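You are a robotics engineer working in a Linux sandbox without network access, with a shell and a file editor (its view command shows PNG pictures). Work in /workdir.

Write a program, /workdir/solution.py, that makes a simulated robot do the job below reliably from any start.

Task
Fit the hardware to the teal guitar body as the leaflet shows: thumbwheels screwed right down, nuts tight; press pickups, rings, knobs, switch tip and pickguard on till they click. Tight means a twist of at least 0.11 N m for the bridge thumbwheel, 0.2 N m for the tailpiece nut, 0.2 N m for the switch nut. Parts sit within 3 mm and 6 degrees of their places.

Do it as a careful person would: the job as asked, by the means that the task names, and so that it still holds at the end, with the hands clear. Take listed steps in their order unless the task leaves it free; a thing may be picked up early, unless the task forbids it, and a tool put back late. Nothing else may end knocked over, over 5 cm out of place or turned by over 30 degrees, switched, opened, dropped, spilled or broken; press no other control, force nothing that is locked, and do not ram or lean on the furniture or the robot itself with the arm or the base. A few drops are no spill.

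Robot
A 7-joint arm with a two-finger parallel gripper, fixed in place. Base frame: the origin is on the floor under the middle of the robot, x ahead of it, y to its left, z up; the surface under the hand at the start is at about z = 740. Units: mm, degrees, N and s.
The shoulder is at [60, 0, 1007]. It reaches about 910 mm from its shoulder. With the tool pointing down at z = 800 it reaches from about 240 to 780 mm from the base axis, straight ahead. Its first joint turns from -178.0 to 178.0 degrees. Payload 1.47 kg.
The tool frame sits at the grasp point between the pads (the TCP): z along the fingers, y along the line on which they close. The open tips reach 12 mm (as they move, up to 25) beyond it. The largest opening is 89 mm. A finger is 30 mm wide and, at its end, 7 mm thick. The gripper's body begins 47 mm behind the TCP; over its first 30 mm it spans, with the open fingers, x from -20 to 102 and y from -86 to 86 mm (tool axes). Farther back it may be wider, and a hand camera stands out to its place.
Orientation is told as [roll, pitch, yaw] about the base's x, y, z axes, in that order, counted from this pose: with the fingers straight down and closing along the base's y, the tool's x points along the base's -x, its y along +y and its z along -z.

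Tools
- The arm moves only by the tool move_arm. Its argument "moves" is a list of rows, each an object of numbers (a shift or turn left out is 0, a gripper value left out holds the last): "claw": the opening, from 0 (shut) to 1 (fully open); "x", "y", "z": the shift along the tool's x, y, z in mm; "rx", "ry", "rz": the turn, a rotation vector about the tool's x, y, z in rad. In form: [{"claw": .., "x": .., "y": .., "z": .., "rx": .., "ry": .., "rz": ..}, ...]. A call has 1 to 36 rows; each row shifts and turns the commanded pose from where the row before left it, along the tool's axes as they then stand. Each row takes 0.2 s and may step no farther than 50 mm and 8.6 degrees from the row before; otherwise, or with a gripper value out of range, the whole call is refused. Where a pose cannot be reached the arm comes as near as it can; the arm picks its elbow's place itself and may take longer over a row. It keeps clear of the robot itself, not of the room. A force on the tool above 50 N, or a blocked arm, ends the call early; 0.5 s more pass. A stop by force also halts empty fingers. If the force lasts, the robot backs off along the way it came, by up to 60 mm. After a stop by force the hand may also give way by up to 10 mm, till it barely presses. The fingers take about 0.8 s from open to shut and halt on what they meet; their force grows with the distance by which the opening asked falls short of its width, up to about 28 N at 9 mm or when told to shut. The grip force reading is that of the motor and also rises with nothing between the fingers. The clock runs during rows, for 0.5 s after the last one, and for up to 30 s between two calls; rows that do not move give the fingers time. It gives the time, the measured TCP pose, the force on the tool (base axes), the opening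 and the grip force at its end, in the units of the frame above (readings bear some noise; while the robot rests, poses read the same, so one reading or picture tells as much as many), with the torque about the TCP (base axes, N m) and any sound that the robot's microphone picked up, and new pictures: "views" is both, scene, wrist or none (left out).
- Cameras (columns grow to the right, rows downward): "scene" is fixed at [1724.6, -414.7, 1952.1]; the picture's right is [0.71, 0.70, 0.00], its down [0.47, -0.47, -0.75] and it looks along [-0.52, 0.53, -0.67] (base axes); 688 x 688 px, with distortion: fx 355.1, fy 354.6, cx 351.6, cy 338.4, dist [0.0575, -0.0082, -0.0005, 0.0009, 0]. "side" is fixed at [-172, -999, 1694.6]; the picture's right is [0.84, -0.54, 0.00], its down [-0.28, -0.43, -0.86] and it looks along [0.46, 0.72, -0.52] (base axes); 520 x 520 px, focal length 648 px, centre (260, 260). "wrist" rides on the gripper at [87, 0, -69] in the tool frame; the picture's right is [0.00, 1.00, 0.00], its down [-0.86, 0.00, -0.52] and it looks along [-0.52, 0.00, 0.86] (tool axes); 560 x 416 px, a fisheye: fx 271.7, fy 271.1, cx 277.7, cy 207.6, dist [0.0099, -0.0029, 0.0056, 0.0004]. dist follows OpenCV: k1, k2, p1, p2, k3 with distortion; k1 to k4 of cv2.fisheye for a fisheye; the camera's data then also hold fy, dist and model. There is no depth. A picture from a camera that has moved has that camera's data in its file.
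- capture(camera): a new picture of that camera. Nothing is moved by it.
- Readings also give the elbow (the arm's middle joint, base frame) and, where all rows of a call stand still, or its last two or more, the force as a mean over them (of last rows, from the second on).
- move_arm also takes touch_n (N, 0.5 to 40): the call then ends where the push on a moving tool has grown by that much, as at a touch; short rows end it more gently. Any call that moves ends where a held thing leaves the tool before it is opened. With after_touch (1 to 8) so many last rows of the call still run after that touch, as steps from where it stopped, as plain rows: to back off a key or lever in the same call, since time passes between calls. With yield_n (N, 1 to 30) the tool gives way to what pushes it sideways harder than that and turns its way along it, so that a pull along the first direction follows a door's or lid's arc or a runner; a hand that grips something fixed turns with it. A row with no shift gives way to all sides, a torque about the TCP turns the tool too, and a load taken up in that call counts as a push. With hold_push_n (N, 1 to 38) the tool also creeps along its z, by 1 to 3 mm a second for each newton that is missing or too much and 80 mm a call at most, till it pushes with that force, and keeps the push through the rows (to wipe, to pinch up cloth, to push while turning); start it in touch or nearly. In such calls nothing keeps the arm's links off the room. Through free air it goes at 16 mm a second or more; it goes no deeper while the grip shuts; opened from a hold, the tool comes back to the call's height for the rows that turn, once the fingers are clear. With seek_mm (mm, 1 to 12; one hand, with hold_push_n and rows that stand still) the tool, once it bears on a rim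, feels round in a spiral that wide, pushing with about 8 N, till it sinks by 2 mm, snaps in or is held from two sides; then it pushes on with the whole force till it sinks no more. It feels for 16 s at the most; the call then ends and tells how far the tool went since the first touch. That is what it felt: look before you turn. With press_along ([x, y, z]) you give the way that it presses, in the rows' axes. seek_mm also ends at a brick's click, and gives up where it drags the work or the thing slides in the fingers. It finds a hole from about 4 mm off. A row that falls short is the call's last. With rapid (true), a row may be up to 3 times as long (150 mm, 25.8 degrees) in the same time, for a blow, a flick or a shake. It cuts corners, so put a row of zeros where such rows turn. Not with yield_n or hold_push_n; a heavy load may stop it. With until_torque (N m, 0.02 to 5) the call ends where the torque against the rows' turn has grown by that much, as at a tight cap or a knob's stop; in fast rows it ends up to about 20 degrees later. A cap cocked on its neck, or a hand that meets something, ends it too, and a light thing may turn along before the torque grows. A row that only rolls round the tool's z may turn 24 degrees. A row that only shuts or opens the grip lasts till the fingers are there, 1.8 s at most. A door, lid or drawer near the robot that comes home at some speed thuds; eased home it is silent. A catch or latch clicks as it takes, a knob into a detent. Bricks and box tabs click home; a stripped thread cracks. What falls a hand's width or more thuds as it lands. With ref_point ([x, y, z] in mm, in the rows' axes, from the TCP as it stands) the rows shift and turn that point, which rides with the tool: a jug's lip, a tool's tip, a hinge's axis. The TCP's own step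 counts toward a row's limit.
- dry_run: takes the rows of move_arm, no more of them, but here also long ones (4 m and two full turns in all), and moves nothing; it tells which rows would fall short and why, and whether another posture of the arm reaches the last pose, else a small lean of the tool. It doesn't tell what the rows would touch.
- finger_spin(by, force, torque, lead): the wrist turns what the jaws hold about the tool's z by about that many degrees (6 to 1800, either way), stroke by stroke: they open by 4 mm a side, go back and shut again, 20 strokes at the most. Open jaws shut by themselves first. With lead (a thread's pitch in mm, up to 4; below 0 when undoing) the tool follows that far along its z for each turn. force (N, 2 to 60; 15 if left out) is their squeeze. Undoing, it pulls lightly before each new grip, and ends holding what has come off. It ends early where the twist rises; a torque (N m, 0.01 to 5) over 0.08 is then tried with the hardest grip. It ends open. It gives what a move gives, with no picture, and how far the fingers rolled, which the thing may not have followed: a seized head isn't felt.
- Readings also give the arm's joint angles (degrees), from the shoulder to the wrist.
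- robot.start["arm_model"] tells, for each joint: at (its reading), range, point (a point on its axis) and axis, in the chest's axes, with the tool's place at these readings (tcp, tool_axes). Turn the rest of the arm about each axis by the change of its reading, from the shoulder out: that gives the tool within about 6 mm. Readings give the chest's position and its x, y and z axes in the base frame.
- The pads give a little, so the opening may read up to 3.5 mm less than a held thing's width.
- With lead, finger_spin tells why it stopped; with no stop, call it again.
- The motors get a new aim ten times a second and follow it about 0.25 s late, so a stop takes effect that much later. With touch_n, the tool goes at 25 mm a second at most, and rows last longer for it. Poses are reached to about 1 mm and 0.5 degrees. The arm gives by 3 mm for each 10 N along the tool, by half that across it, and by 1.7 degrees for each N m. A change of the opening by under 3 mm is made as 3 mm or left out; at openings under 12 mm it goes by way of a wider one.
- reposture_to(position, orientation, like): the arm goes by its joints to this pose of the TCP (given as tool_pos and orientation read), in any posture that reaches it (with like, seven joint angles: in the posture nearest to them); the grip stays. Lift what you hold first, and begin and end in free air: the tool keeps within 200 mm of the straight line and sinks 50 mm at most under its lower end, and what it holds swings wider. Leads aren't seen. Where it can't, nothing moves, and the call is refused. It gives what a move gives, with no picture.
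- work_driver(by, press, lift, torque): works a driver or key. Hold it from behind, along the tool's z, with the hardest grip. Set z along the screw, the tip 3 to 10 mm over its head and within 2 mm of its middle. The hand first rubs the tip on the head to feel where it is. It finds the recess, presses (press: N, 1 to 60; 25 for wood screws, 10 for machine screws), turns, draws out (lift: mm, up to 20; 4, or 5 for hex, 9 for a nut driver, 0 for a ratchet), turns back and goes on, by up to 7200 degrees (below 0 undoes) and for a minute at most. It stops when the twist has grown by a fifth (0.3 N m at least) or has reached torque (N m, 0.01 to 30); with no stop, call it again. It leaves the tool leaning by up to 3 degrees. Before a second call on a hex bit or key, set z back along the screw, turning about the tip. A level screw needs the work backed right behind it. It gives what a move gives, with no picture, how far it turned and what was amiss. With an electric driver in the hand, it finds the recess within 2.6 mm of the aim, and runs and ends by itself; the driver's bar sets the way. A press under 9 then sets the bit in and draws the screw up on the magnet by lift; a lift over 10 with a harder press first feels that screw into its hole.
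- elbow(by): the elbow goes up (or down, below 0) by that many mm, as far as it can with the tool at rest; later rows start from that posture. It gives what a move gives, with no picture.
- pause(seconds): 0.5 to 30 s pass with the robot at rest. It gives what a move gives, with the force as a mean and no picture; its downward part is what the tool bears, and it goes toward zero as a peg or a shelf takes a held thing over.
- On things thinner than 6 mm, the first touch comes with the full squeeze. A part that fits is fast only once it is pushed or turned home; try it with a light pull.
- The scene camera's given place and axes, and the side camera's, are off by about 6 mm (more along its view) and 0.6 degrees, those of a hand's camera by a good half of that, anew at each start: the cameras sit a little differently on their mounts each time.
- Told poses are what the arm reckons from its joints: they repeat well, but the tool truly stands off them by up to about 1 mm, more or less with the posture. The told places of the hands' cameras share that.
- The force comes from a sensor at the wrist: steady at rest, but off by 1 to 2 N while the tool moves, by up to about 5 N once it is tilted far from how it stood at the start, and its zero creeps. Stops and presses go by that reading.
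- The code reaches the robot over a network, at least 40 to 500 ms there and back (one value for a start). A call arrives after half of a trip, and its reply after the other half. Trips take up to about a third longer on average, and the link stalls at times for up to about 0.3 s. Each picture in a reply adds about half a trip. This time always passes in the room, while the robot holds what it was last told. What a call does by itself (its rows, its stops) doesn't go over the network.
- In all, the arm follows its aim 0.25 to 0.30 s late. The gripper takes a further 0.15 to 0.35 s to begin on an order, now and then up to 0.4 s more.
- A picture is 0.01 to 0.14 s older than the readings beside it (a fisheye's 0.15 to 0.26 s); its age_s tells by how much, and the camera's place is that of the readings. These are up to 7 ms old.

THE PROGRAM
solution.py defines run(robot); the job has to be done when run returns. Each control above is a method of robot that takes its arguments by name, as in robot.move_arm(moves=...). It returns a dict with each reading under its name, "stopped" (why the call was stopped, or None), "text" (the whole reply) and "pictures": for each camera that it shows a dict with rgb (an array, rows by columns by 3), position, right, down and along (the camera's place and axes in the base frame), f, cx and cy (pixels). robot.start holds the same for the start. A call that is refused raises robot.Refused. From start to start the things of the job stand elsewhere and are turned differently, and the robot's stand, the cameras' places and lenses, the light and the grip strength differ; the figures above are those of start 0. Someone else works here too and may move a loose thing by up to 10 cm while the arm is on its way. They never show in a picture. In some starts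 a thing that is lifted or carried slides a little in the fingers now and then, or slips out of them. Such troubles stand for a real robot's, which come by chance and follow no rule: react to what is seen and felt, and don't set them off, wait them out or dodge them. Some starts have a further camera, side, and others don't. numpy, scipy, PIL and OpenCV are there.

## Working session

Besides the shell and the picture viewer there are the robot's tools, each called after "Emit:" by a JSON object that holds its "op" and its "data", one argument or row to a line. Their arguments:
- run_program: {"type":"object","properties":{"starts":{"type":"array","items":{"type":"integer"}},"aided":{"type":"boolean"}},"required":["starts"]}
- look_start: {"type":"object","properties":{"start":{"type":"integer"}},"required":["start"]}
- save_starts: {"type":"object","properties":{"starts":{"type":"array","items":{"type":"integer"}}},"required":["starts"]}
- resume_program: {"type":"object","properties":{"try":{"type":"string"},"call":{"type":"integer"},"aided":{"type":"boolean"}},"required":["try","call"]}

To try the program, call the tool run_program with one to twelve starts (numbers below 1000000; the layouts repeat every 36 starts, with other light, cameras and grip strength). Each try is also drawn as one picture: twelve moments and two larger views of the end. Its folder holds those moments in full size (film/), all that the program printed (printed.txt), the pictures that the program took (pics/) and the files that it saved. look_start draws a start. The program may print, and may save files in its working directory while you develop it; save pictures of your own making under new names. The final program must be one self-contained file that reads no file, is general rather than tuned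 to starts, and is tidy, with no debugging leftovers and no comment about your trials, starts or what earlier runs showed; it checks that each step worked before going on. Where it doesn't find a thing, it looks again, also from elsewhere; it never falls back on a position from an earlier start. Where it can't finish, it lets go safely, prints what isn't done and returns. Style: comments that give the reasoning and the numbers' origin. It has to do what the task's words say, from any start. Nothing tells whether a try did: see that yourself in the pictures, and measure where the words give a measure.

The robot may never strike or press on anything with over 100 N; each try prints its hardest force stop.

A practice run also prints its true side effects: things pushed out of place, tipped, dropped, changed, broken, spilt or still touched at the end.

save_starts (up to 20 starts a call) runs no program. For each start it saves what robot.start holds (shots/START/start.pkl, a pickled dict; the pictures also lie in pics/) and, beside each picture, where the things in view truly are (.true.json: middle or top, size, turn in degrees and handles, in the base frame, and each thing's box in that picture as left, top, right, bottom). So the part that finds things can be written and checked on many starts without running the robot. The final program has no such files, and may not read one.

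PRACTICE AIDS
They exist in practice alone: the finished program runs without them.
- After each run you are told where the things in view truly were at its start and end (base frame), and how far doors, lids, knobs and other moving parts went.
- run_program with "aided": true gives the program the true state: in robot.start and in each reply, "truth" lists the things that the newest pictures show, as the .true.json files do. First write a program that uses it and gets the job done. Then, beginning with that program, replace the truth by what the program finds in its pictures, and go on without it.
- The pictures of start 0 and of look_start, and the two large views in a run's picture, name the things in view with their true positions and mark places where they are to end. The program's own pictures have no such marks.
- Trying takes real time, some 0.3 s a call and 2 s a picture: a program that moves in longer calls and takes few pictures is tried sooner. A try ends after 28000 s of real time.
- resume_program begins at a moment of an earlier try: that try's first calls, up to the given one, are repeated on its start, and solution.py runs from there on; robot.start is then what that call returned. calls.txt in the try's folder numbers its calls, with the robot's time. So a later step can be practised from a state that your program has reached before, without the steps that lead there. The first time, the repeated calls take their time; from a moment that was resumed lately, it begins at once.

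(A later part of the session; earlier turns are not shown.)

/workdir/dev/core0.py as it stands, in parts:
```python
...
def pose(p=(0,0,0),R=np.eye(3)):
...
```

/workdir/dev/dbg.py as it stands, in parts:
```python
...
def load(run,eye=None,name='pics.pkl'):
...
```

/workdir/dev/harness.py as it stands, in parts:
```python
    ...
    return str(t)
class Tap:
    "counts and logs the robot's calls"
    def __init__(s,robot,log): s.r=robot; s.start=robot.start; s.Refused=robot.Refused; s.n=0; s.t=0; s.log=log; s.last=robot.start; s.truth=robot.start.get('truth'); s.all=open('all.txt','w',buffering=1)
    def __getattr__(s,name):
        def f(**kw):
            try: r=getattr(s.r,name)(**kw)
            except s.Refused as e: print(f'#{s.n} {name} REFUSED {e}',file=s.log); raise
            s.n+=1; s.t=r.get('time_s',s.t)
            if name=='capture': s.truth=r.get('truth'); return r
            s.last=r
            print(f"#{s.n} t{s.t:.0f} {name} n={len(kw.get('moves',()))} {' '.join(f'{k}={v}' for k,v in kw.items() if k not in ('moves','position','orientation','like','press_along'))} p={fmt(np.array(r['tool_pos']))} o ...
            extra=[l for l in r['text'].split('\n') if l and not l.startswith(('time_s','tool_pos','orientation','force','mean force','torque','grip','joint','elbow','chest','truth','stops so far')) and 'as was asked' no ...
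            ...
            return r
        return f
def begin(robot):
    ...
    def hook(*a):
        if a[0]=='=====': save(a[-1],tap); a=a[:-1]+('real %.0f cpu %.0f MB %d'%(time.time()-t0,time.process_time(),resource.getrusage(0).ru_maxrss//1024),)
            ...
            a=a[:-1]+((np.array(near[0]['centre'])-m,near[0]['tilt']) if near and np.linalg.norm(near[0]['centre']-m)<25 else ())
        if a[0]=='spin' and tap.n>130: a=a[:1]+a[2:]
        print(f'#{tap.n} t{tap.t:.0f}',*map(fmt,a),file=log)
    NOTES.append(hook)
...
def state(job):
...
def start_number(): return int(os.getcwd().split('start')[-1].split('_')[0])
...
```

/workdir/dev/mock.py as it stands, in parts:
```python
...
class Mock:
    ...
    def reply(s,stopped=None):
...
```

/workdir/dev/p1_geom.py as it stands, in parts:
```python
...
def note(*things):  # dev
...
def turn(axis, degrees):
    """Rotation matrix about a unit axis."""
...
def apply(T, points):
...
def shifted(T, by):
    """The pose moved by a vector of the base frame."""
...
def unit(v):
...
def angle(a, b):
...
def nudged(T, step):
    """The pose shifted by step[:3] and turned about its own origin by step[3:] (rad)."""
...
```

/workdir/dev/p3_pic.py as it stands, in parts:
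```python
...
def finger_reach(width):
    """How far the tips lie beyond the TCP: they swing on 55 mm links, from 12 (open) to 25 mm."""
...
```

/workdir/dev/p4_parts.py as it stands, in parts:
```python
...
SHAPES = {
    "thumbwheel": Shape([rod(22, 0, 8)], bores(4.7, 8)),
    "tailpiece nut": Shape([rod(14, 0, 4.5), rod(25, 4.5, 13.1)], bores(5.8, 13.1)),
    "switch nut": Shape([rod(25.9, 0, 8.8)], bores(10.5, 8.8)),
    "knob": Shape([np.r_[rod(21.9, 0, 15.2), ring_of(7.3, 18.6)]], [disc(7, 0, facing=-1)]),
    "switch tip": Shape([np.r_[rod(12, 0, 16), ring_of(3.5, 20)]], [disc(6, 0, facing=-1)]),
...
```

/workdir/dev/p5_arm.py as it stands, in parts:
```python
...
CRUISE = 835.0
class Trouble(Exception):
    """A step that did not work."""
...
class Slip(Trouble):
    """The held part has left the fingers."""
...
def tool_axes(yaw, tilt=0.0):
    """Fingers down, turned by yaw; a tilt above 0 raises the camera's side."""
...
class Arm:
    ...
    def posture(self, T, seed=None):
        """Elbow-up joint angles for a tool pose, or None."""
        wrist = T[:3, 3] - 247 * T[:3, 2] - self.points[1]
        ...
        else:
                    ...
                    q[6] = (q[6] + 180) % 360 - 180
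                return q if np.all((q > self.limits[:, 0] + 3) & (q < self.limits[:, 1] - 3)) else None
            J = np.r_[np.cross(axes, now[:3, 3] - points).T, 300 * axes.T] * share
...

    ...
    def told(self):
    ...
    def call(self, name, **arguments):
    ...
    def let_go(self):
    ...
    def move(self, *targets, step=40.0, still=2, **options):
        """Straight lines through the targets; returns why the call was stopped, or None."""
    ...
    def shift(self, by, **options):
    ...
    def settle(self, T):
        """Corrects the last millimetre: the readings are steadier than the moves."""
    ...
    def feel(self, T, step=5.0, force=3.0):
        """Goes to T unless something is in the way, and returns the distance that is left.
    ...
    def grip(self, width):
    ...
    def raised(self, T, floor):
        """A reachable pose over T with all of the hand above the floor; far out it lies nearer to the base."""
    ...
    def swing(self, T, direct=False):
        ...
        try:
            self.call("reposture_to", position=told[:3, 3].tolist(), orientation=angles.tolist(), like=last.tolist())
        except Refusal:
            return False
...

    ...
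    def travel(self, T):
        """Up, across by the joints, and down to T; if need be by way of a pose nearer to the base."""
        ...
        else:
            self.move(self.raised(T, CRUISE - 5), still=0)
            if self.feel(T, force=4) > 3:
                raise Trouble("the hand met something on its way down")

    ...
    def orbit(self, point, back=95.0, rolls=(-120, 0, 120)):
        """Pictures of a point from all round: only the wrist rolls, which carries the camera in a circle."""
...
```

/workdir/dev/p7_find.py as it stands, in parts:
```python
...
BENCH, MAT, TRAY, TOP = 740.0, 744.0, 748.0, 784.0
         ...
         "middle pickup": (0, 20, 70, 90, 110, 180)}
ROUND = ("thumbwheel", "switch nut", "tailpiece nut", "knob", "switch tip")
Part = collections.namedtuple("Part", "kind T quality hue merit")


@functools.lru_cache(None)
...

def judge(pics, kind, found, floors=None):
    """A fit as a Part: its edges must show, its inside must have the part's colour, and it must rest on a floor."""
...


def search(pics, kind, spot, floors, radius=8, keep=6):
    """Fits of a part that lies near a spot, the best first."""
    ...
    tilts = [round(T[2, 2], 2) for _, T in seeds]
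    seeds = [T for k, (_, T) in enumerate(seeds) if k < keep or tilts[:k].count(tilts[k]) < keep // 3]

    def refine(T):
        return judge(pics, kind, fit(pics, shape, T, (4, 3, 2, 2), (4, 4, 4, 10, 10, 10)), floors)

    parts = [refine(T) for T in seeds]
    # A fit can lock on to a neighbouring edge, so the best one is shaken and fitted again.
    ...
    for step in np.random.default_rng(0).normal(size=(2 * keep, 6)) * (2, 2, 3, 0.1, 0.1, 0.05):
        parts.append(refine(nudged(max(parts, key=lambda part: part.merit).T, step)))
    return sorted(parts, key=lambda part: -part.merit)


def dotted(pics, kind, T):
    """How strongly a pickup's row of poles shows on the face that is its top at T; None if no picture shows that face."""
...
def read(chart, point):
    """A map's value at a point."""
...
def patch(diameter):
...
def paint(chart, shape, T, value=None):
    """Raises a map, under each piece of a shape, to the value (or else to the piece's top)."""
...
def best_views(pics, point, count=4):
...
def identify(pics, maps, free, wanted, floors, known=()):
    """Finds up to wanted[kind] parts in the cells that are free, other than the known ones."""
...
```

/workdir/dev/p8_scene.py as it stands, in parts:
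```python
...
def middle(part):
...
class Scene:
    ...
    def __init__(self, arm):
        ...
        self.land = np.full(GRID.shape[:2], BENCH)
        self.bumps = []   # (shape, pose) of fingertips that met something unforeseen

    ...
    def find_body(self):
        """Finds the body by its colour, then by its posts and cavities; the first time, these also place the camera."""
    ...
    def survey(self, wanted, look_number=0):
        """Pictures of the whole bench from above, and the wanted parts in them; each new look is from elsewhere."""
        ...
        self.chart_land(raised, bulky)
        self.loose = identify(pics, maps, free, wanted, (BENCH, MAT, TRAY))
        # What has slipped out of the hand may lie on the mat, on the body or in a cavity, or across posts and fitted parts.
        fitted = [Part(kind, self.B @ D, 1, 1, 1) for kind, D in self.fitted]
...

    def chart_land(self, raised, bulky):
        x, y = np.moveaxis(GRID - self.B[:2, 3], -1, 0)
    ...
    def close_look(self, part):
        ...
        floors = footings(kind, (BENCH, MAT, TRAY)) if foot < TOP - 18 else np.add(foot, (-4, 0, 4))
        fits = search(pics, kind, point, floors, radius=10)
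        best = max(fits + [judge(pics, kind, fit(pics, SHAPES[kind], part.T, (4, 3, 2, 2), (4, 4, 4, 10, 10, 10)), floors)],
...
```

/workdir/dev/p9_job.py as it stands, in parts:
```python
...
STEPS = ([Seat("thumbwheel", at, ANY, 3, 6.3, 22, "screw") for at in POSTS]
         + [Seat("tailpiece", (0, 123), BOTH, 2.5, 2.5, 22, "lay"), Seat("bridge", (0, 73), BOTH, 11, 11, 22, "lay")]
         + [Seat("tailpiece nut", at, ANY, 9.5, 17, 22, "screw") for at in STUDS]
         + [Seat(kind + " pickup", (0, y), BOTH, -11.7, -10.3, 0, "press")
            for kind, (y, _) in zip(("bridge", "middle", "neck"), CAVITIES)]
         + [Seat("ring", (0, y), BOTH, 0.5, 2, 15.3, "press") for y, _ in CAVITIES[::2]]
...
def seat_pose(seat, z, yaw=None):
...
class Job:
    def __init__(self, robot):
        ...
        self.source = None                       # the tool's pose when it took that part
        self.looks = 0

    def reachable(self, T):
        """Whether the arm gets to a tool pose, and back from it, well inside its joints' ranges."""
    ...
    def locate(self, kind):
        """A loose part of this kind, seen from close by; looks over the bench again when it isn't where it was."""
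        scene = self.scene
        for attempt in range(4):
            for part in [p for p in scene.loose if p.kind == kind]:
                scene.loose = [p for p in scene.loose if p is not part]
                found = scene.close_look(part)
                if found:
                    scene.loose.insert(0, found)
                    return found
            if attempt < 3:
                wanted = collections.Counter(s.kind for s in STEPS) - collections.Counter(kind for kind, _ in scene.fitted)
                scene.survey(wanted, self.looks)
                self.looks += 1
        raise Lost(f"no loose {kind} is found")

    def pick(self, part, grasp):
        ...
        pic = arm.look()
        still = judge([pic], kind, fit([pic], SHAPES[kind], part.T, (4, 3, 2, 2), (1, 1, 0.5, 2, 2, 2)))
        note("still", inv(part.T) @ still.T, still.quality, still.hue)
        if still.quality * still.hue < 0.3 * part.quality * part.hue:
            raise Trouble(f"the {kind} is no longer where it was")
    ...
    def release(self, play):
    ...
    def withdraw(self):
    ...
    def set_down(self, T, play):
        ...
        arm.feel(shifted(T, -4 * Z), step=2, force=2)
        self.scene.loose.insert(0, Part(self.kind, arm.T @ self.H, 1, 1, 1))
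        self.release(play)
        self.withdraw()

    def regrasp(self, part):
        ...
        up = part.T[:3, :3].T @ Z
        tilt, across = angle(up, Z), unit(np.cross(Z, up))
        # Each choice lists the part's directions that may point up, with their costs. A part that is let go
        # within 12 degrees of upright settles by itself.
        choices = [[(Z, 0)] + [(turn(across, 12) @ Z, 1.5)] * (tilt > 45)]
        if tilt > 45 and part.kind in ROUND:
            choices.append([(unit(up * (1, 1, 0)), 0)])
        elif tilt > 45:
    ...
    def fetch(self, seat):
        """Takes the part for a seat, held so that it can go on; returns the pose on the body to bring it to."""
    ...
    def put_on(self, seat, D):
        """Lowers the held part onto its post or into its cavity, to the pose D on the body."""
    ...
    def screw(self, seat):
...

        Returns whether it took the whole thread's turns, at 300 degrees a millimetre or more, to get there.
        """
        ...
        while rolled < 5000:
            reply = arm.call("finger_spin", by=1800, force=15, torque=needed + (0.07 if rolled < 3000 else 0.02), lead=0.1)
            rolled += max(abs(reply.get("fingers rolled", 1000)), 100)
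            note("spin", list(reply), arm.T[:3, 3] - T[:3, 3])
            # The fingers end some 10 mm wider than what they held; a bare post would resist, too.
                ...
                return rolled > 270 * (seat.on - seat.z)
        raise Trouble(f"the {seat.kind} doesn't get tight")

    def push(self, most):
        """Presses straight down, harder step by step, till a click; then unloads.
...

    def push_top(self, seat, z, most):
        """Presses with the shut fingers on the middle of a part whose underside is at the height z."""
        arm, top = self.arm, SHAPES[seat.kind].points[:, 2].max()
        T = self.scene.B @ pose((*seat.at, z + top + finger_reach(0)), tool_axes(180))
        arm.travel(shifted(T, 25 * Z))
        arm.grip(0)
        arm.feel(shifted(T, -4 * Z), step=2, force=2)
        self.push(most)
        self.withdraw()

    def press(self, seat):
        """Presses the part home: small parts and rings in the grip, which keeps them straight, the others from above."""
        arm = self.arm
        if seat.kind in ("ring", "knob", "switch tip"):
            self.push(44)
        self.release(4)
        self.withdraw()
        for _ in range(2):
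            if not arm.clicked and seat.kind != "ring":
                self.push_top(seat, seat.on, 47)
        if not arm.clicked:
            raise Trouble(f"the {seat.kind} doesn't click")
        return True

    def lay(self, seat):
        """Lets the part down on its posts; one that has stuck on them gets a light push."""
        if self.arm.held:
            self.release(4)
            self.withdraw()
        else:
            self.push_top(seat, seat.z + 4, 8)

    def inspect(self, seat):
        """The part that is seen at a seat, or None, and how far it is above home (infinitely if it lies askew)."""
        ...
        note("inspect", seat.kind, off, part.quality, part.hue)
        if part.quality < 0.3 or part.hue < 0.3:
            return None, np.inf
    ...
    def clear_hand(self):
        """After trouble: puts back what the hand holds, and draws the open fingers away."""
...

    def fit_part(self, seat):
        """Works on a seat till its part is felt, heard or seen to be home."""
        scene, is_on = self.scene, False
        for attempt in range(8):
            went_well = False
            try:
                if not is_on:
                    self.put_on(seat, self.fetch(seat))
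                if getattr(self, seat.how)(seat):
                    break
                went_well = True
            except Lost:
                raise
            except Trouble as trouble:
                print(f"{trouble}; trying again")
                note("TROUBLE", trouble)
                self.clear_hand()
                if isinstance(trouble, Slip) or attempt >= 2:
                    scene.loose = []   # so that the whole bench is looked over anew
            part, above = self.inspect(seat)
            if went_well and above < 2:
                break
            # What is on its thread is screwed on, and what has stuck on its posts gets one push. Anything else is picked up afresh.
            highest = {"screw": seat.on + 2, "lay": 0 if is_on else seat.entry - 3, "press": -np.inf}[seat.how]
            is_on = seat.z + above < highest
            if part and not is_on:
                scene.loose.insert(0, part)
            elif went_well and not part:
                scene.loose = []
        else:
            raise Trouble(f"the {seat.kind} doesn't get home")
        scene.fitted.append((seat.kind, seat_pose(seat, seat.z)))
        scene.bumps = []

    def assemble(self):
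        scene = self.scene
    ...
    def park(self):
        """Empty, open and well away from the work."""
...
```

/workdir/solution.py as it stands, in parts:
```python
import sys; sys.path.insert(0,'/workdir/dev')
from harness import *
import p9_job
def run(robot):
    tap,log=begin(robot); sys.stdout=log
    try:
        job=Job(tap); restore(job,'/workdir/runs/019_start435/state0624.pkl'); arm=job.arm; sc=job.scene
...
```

```bash
cd /workdir; cp -r dev old/dev_b019; python - <<'EOF'
import re
def sub(path, old, new, count=1):
    s=open(path).read()
    assert s.count(old)>=1, (path, old)
    open(path,'w').write(s.replace(old,new,count))

# --- arm
sub('dev/p5_arm.py','''        """Elbow-up joint angles for a tool pose, or None."""''','''        """Elbow-up joint angles for a tool pose, or None. The wrist's roll is left for the caller to check."""''')
sub('dev/p5_arm.py','''                return q if np.all((q > self.limits[:, 0] + 3) & (q < self.limits[:, 1] - 3)) else None''',
'''                return q if np.all(((q > self.limits[:, 0] + 3) & (q < self.limits[:, 1] - 3))[:6]) else None''')
sub('dev/p5_arm.py','''            self.call("reposture_to", position=told[:3, 3].tolist(), orientation=angles.tolist(), like=last.tolist())''',
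'''            self.call("reposture_to", position=told[:3, 3].tolist(), orientation=angles.tolist(),
                      like=np.clip(last, *self.limits.T).tolist())''')
sub('dev/p5_arm.py','''            self.move(self.raised(T, CRUISE - 5), still=0)
            if self.feel(T, force=4) > 3:''','''            self.move(self.raised(T, CRUISE - 5), still=1)
            if self.feel(T, force=4) > 3 and self.last["stopped"]:''')

# --- find
sub('dev/p7_find.py','''ROUND = ("thumbwheel", "switch nut", "tailpiece nut", "knob", "switch tip")
''','''ROUND = ("thumbwheel", "switch nut", "tailpiece nut", "knob", "switch tip")
# These look the same from above and below, but go on one way up only.
TWO_FACED = ("thumbwheel", "switch nut", "ring")
''')
sub('dev/p7_find.py','''def judge(pics''','''def turned_over(kind, T):
    """The pose in which a part fills the same space, upside down."""
    return T @ pose(2 * SHAPES[kind].middle * (0, 1, 1), turn(X, 180))


def judge(pics''')
sub('dev/p7_find.py','''def search(pics, kind''','''def refit(pics, kind, T, floors=None):
    """The part, fitted from a pose that is right to some 4 mm and 10 degrees."""
    return judge(pics, kind, fit(pics, SHAPES[kind], T, (4, 3, 2, 2), (4, 4, 4, 10, 10, 10)), floors)


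def search(pics, kind''')
sub('dev/p7_find.py','''    def refine(T):
        return judge(pics, kind, fit(pics, shape, T, (4, 3, 2, 2), (4, 4, 4, 10, 10, 10)), floors)

    parts = [refine(T) for T in seeds]''','''    parts = [refit(pics, kind, T, floors) for T in seeds]''')
sub('dev/p7_find.py','''        parts.append(refine(nudged(max(parts, key=lambda part: part.merit).T, step)))''','''        parts.append(refit(pics, kind, nudged(max(parts, key=lambda part: part.merit).T, step), floors))''')
sub('dev/p7_find.py','''
    seeds = [T for k, (_, T) in enumerate(seeds) if k < keep or tilts[:k].count(tilts[k]) < keep // 3]

''','''
    seeds = [T for k, (_, T) in enumerate(seeds) if k < keep or tilts[:k].count(tilts[k]) < keep // 3]
''')

# --- scene
sub('dev/p8_scene.py','''        self.bumps = []   # (shape''','''        self.stale = True   # whether things may lie where they haven't been seen
        self.bumps = []   # (shape''')
sub('dev/p8_scene.py','''        self.loose = identify(pics, maps, free, wanted, (BENCH, MAT, TRAY))
''','''        # What still lies as it was last seen is kept: a close look has told more of it than these pictures do.
        self.loose = [part for part in self.loose if self.still_there(pics, part)]
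        for part in self.loose:
            free = free * (1 - cv2.dilate(paint(np.zeros(free.shape), SHAPES[part.kind], part.T, 1), patch(4)))
        missing = wanted - collections.Counter(part.kind for part in self.loose)
        self.loose[:0] = identify(pics, maps, free, missing, (BENCH, MAT, TRAY), self.loose)
        self.stale = False
''')
sub('dev/p8_scene.py','''    def chart_land(''','''    @staticmethod
    def still_there(pics, part):
        found = refit(best_views(pics, middle(part)), part.kind, part.T)
        return found.quality > 0.45 and gap(found.T, part.T)[0] < 3

    def chart_land(''')
s=open('dev/p8_scene.py').read()
i=s.index('        fits = search(pics, kind, point, floors, radius=10)')
s=s[:i]+'''        known = refit(pics, kind, part.T, floors)
        best = max(search(pics, kind, point, floors, radius=10) + [known], key=lambda p: p.merit)
        note("close", kind, best.T, best.quality, best.hue, "known", known.quality, known.hue)
        # Upright faces of metal mirror the bench and lose their colour, so clear edges alone bear out a known pose.
        if known.quality > max(0.55, best.quality):
            best = known
        elif best.quality < 0.33 or best.hue < 0.35:
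            return None
        T, flipped = best.T, turned_over(kind, best.T)
        if kind.endswith("pickup"):
            # Top and bottom have much the same outline, but only the top has poles. A bare face reads under 0.07.
            note("dots", dotted(pics, kind, T), dotted(pics, kind, flipped))
            T = max((T, flipped), key=lambda U: dotted(pics, kind, U) or 0.07)
        elif kind in TWO_FACED:
            T = max((T, flipped), key=lambda U: U[:3, 2] @ part.T[:3, 2])
        return best._replace(T=T)
'''
open('dev/p8_scene.py','w').write(s)

# --- job
p='dev/p9_job.py'
sub(p,'''        self.looks = 0

''','''        self.brought = False                     # whether the part may be on its seat by now
        self.looks = 0

''')
sub(p,'''        for attempt in range(4):
            for part in [p for p in scene.loose if p.kind == kind]:''','''        for attempt in range(4):
            if attempt or scene.stale:
                wanted = collections.Counter(s.kind for s in STEPS) - collections.Counter(kind for kind, _ in scene.fitted)
                scene.survey(wanted, self.looks)
                self.looks += 1
            for part in [p for p in scene.loose if p.kind == kind]:''')
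sub(p,'''            if attempt < 3:
                wanted = collections.Counter(s.kind for s in STEPS) - collections.Counter(kind for kind, _ in scene.fitted)
                scene.survey(wanted, self.looks)
                self.looks += 1
''','')
sub(p,'''        still = judge([pic], kind, fit([pic], SHAPES[kind], part.T, (4, 3, 2, 2), (1, 1, 0.5, 2, 2, 2)))
        note("still", inv(part.T) @ still.T, still.quality, still.hue)
        if still.quality * still.hue < 0.3 * part.quality * part.hue:''','''        still = fit([pic], SHAPES[kind], part.T, (4, 3, 2, 2), (1, 1, 0.5, 2, 2, 2))
        note("still", inv(part.T) @ still.T, still.quality)
        if still.quality < 0.45 * part.quality:''')
sub(p,'''        tilt, across = angle(up, Z), unit(np.cross(Z, up))
''','''        tilt, side = angle(up, Z), unit(up * (1, 1, 0)) if abs(up[2]) < 0.995 else Y
''')
sub(p,'''[(turn(across, 12) @ Z, 1.5)]''','''[(turn(np.cross(Z, side), 12) @ Z, 1.5)]''')
sub(p,'''            choices.append([(unit(up * (1, 1, 0)), 0)])''','''            choices.append([(side, 0)])''')
sub(p,'''        Returns whether it took the whole thread's turns, at 300 degrees a millimetre or more, to get there.''','''        Returns whether it took the whole thread's turns, at 270 degrees a millimetre or more, to get there.''')
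sub(p,'''torque=needed + (0.07 if rolled < 3000 else 0.02), lead=0.1)
            rolled += max(abs(reply.get("fingers rolled", 1000)), 100)
            note("spin", list(reply), arm.T[:3, 3] - T[:3, 3])''','''torque=needed + float(np.interp(rolled, (2800, 4200), (0.07, 0.01))), lead=0.1)
            rolled += max(abs(reply["fingers rolled"]), 100)
            note("spin", arm.T[:3, 3] - T[:3, 3])''')
sub(p,'''        raise Trouble(f"the {seat.kind} doesn't get tight")
''','''        self.turn_down(seat, "doesn't get tight")

    def turn_down(self, seat, why):
        """Gives up a part on its seat, so that it is taken off again; one with two like faces is then tried the other way up."""
        T = self.scene.B @ seat_pose(seat, seat.z)
        self.scene.loose.insert(0, Part(seat.kind, turned_over(seat.kind, T) if seat.kind in TWO_FACED else T, 1, 1, 1))
        self.brought = False
        raise Trouble(f"the {seat.kind} {why}")
''')
s=open(p).read()
i=s.index('    def push_top('); j=s.index('    def lay(')
s=s[:i]+'''    def push_top(self, seat, z, most):
        """Presses with the fingertips on a part whose underside is at the height z.

        A ring clicks only if it is pressed on both sides, so there the fingers straddle the pickup, 1 mm off it.
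        """
        arm, top, width = self.arm, SHAPES[seat.kind].points[:, 2].max(), 40 * (seat.kind == "ring")
        T = self.scene.B @ pose((*seat.at, z + top + finger_reach(width)), tool_axes(180))
        arm.travel(shifted(T, 15 * Z))
        arm.grip(width)
        arm.settle(shifted(T, 15 * Z))
        arm.feel(shifted(T, -4 * Z), step=2, force=2)
        self.push(most)
        if width:
            arm.grip(width + 6)   # under load they close on the pickup, and would pull it out
        self.withdraw()

    def press(self, seat):
        """Presses the part home: small ones first in the grip, which keeps them straight and bears some 25 N."""
        arm = self.arm
        if seat.kind in ROUND:
            self.push(44)
        self.release(4)
        self.withdraw()
        for _ in range(2):
            if not arm.clicked:
                self.push_top(seat, seat.on, 47)
        if not arm.clicked:
            self.turn_down(seat, "doesn't click")
        return True

'''+s[j:]
s=s.replace("if part.quality < 0.3 or part.hue < 0.3:","if part.quality < 0.38 or part.hue < 0.3:")
i=s.index('    def fit_part('); j=s.index('    def assemble(')
s=s[:i]+'''    def fit_part(self, seat):
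        """Works on a seat till its part is felt, heard or seen to be home."""
        scene, worked, self.brought = self.scene, False, False
        for attempt in range(10):
            try:
                self.clear_hand()
                part, above = self.inspect(seat) if self.brought else (None, np.inf)
                if above < 2 and (worked or seat.how == "press" and self.arm.clicked):
                    break
                # What is on its thread is screwed on, and what has stuck on its posts gets a push. Anything else is taken afresh.
                highest = {"screw": seat.on + 2, "lay": seat.entry - 3 if attempt % 3 else 0, "press": -np.inf}[seat.how]
                if seat.z + above >= highest:
                    scene.loose[:0] = [part] if part else []
                    scene.stale |= self.brought and not part
                    self.brought = False
                    D = self.fetch(seat)
                    self.brought = True
                    self.put_on(seat, D)
                worked = False
                if getattr(self, seat.how)(seat):
                    break
                worked = True
            except Lost:
                raise
            except Trouble as trouble:
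                print(f"{trouble}; trying again")
                note("TROUBLE", trouble)
                worked = False
                scene.stale |= isinstance(trouble, Slip) or attempt >= 2
        else:
            raise Trouble(f"the {seat.kind} doesn't get home")
        scene.fitted.append((seat.kind, seat_pose(seat, seat.z)))
        scene.bumps = []

'''+s[j:]
open(p,'w').write(s)
EOF
sed -n '/def clear_hand/,/def fit_part/p' dev/p9_job.py; cat dev/mock.py | head -40; ls runs/020_start435/pics | head -5; ls runs/020_start435/pics | wc -l
```

```text
    def clear_hand(self):
        """After trouble: puts back what the hand holds, and draws the open fingers away."""
        arm = self.arm
        if arm.held:
            try:
                self.set_down(self.source, self.grasp.play)
            except Trouble as trouble:
                print(trouble)
        if arm.held:
            self.release(8)
        if arm.lowest(arm.T) < CRUISE - 15:
            self.withdraw()

    def fit_part(self, seat):
"kinematic stand-in for the robot"
import pickle, copy
from p5_arm import *
class Refused(Exception): pass
class Mock:
    Refused=Refused
    def __init__(s,n=0):
        s.start=pickle.load(open(f'/workdir/shots/{n}/start.pkl','rb')); s.k=Arm(s); s.k.limits=s.k.limits+(-3,3)
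        s.q=np.array(s.start['joint angles'],float); s.T=s.k.told; s.w=89.; s.t=0; s.low=1e9; s.path=[]
    def reply(s,stopped=None):
        return {'stopped':stopped,'text':'','time_s':s.t,'tool_pos':s.T[:3,3].tolist(),'orientation':Rotation.from_matrix(s.T[:3,:3]@DOWN).as_euler('xyz',degrees=True).tolist(),'force':[0,0,0],'torque':[0,0,0],'grip_width':s.w,'gripper_force':0,'joint angles':s.q.tolist()}
    def move_arm(s,moves,**kw):
        assert 1<=len(moves)<=36
        for m in moves:
            if 'claw' in m: s.w=89*m['claw']
            s.T=s.T@pose([m.get(k,0) for k in 'xyz'],cv2.Rodrigues(np.array([m.get(k,0.) for k in ('rx','ry','rz')],float))[0])
            q=s.k.posture(s.T,s.q); s.t+=.2
            if q is None: raise RuntimeError('row out of reach %s %s'%(s.T[:3,3],s.q))
            s.q=q; s.path.append(s.T)
        s.t+=.8; return s.reply()
    def reposture_to(s,position,orientation,like):
        T=pose(position,Rotation.from_euler('xyz',orientation,degrees=True).as_matrix()@DOWN); q=s.k.posture(T,np.array(like))
        if q is None: raise Refused('no')
        s.path+=[s.k.forward(x)[0] for x in np.linspace(s.q,q,12)]
        s.t+=1+np.abs(q-s.q).max()/45; s.q=q; s.T=T; return s.reply()
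    def capture(s,camera):
        c=dict(s.start['pictures']['wrist']); C=s.T@MOUNT
        c.update(position=C[:3,3],right=C[:3,0],down=C[:3,1],along=C[:3,2]); return {'pictures':{'wrist':c}}
734_wrist.json
734_wrist.png
737_wrist.json
737_wrist.png
753_wrist.json
8
```

```bash
cd /workdir; python - <<'EOF'
def sub(path, old, new, count=1):
    s=open(path).read()
    assert s.count(old)>=1, (path, old)
    open(path,'w').write(s.replace(old,new,count))
p='dev/p9_job.py'
sub(p,'''            for part in [p for p in scene.loose if p.kind == kind]:
''','''            # One that lies on the body goes first, since it is in the way there.
            for part in sorted((p for p in scene.loose if p.kind == kind), key=lambda p: middle(p)[2] < TOP - 10):
''')
sub(p,'''        self.scene.loose.insert(0, Part(self.kind, arm.T @ self.H, 1, 1, 1))
        self.release(play)''','''        self.scene.loose.insert(0, Part(self.kind, arm.T @ self.H, 1, 1, 1))
        self.brought = False
        self.release(play)''')
h='dev/harness.py'
sub(h,'''            if name=='capture': s.truth=r.get('truth'); return r''','''            if name=='capture':
                s.truth=r.get('truth'); s.shots.append((list(r['pictures']['wrist']['position']),s.last['grip_width'])); s.truths=s.truths[-17:]+[s.truth or []]; return r''')
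sub(h,"s.all=open(","s.shots=[]; s.truths=[]; s.all=open(")
sub(h,'''        if a[0]=='spin' and tap.n>130: a=a[:1]+a[2:]
''','')
sub(h,'''class Tap:''','''NAMES={'bridge':'guitar bridge','thumbwheel':'bridge thumbwheel','ring':'pickup ring','knob':'dome knob'}
def truth_of(tap,kind=None,last=18):
    out={}
    for tr in tap.truths[-last:]:
        for t in tr:
            if kind is None or t['name']==NAMES.get(kind,kind): out[(t['name'],)+tuple(np.round(np.array(t['centre'])/3))]=t
    return list(out.values())
def brief(ts): return '; '.join('%s tilt %s'%([round(v) for v in t['centre']],t.get('tilt')) for t in ts)
def record(job,tap,what,k0,before,**more):
    with open('rec.pkl','ab') as f: pickle.dump(dict(what=what,n=tap.n,shots=tap.shots[k0:],before=before,truth=truth_of(tap,None,len(tap.shots)-k0),**more),f)
def tapped(job,tap):
    "records surveys and close looks for replay"
    sc=job.scene; survey,close=sc.survey,sc.close_look
    def small():
        d=state(job); d.pop('land'); d.pop('tall'); d.pop('offsets'); return d
    def s2(wanted,*a):
        k0,b=len(tap.shots),small(); survey(wanted,*a); record(job,tap,'survey',k0,b,wanted=dict(wanted),after=small(),kind=job.kind)
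        if job.kind: note('truth',job.kind,brief(truth_of(tap,job.kind)))
    def c2(part,*a):
        k0,b=len(tap.shots),small(); r=close(part,*a); record(job,tap,'close',k0,b,part=tuple(part),result=r and tuple(r))
        ts=sorted(truth_of(tap,part.kind,3),key=lambda t:np.linalg.norm(t['centre']-middle(r or part)))[:1]
        if ts and (not r or np.linalg.norm(ts[0]['centre']-middle(r))>2.5 or abs((ts[0].get('tilt') or 0)-angle(r.T[:3,2],Z))>6): note('  MISMATCH',brief(ts),r and (middle(r).round(),round(angle(r.T[:3,2],Z))))
        return r
    sc.survey,sc.close_look=s2,c2
class Tap:''')
open('dev/stress.py','w').write('''"every part is dropped once on its way; wheels and tailpiece nuts aren't spun"
from harness import *
class Stress(Job):
    def put_on(self,seat,D):
        arm,rng=self.arm,self.rng
        if self.todrop:
            self.todrop-=1
            goal=self.scene.B@shifted(D,(seat.entry+10-D[2,3])*Z)@inv(self.H); r=rng.random(); claw=float(min(1,(arm.width+10)/89))
            if r<0.08: arm.shift(rng.uniform(0,50)*Z); rows=[{'claw':claw}]
            elif r<0.75:
                f=rng.random(); a,b=arm.T,goal
                T=pose(a[:3,3]*(1-f)+b[:3,3]*f,a[:3,:3] if f<.5 else b[:3,:3]); T=arm.raised(T,CRUISE); arm.travel(T)
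                step=(unit((b-a)[:3,3]*(1,1,0))*rng.uniform(5,30))@arm.T[:3,:3]; row=dict(zip('xyz',step.tolist()))
                rows=[row,dict(row,claw=claw),row,row]
            else: arm.travel(shifted(goal,rng.uniform(0,30)*Z)); rows=[{'claw':claw}]
            arm.let_go(); arm.call('move_arm',moves=rows+[{}]*6)
            note('DROP',seat.kind,round(r,2),arm.T[:3,3]); raise Slip('dropped on purpose')
        super().put_on(seat,D)
    def screw(self,seat):
        if seat.kind=='switch nut': return super().screw(seat)
        if self.arm.held: self.release(8); self.withdraw()
        part,above=self.inspect(seat); at=apply(self.scene.B,(*seat.at,10))
        ts=[t for t in truth_of(self.tap,seat.kind,3) if np.linalg.norm((t['centre']-at)[:2])<4]; note('nospin',brief(ts))
        if not ts: raise Trouble('nothing between the fingers')
        if ts[0]['tilt']>90: self.turn_down(seat,"doesn't get tight")
        return True
def run(robot,drops=1,flip=(),only=None):
    tap,log=begin(robot); sys.stdout=log
    job=Stress(tap); job.tap=tap; job.rng=np.random.default_rng(start_number()); tapped(job,tap); sc=job.scene
    STEPS[3]=STEPS[3]._replace(z=14.3,on=14.3); fails=[]
    sc.find_body()
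    for i,seat in enumerate(STEPS):
        if only and i not in only: continue
        note('=====',seat.kind,job); job.todrop=drops
        try:
            if i in flip:
                p=job.locate(seat.kind); sc.loose[0]=p._replace(T=turned_over(p.kind,p.T)); job.todrop=0; note('FLIPPED')
            job.fit_part(seat)
            if seat.how=='screw' and seat.kind!='switch nut': sc.fitted[-1]=(seat.kind,seat_pose(seat,seat.on))
        except Trouble as e:
            note('FAILED',seat.kind,e); fails.append(seat.kind)
            try:
                job.clear_hand()
                if sc.stale: sc.survey(collections.Counter({seat.kind:1}),0)
                known=[middle(p) for p in sc.loose]+[apply(sc.B@D,SHAPES[k].middle) for k,D in sc.fitted]
                for t in truth_of(tap,seat.kind):
                    if t['centre'][2]>700 and (not known or cdist([t['centre']],known).min()>4):
                        k0=len(tap.shots); job.arm.orbit(np.array(t['centre'])); record(job,tap,'lost',k0,state(job),kind=seat.kind,at=t); note('lost at',brief([t]))
            except Trouble as e: note('no look',e)
        except Exception: traceback.print_exc(file=log); fails.append('CRASH '+seat.kind)
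    try: job.park()
    except Trouble as e: note('park',e)
    note('END',fails)
''')
open('solution.py','w').write('''import sys; sys.path.insert(0,'/workdir/dev')
import stress
def run(robot):
    n=stress.start_number()
    stress.run(robot,flip={0:(0,9),1:(12,)}.get(n%4,()))
''')
EOF
python - <<'EOF'
import json,glob
f=sorted(glob.glob('/workdir/shots/*/pics/*wrist.true.json'))
print(len(f)); 
if f: print(json.dumps(json.load(open(f[0])))[:700])
EOF
ls shots | head -3; ls shots/0 shots/0/* ; cd dev; python -c "import stress"
```

```text
36
{"time_s": 0.0, "things": [{"name": "guitar body", "centre": [608.0, 37.0, 777.0], "size": [386.0, 274.0, 67.0], "yaw": -90.0, "tilt": 0, "foot_top_z": [744.0, 811.0], "box": [201, 173, 423, 303]}, {"name": "guitar bridge", "centre": [633.0, 405.0, 755.0], "size": [14.0, 88.0, 14.0], "yaw": 0.0, "tilt": 0, "foot_top_z": [748.0, 762.0], "box": [457, 242, 490, 253]}, {"name": "tailpiece", "centre": [670.0, 330.0, 756.0], "size": [20.0, 104.0, 16.0], "yaw": 0.0, "tilt": 0, "foot_top_z": [748.0, 764.0], "box": [420, 256, 462, 270]}, {"name": "control plate", "centre": [718.0, 365.0, 757.0], "size": [172.0, 32.0, 3.0], "yaw": -90.0, "tilt": 0, "foot_top_z": [756.0, 759.0], "box": [414, 269, 477, 
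0
1
10
shots/0/start.pkl

shots/0:
pics
start.pkl

shots/0/pics:
000_scene.json
000_scene.png
000_scene.true.json
000_side.json
000_side.png
000_side.true.json
000_wrist.json
000_wrist.png
000_wrist.true.json
```

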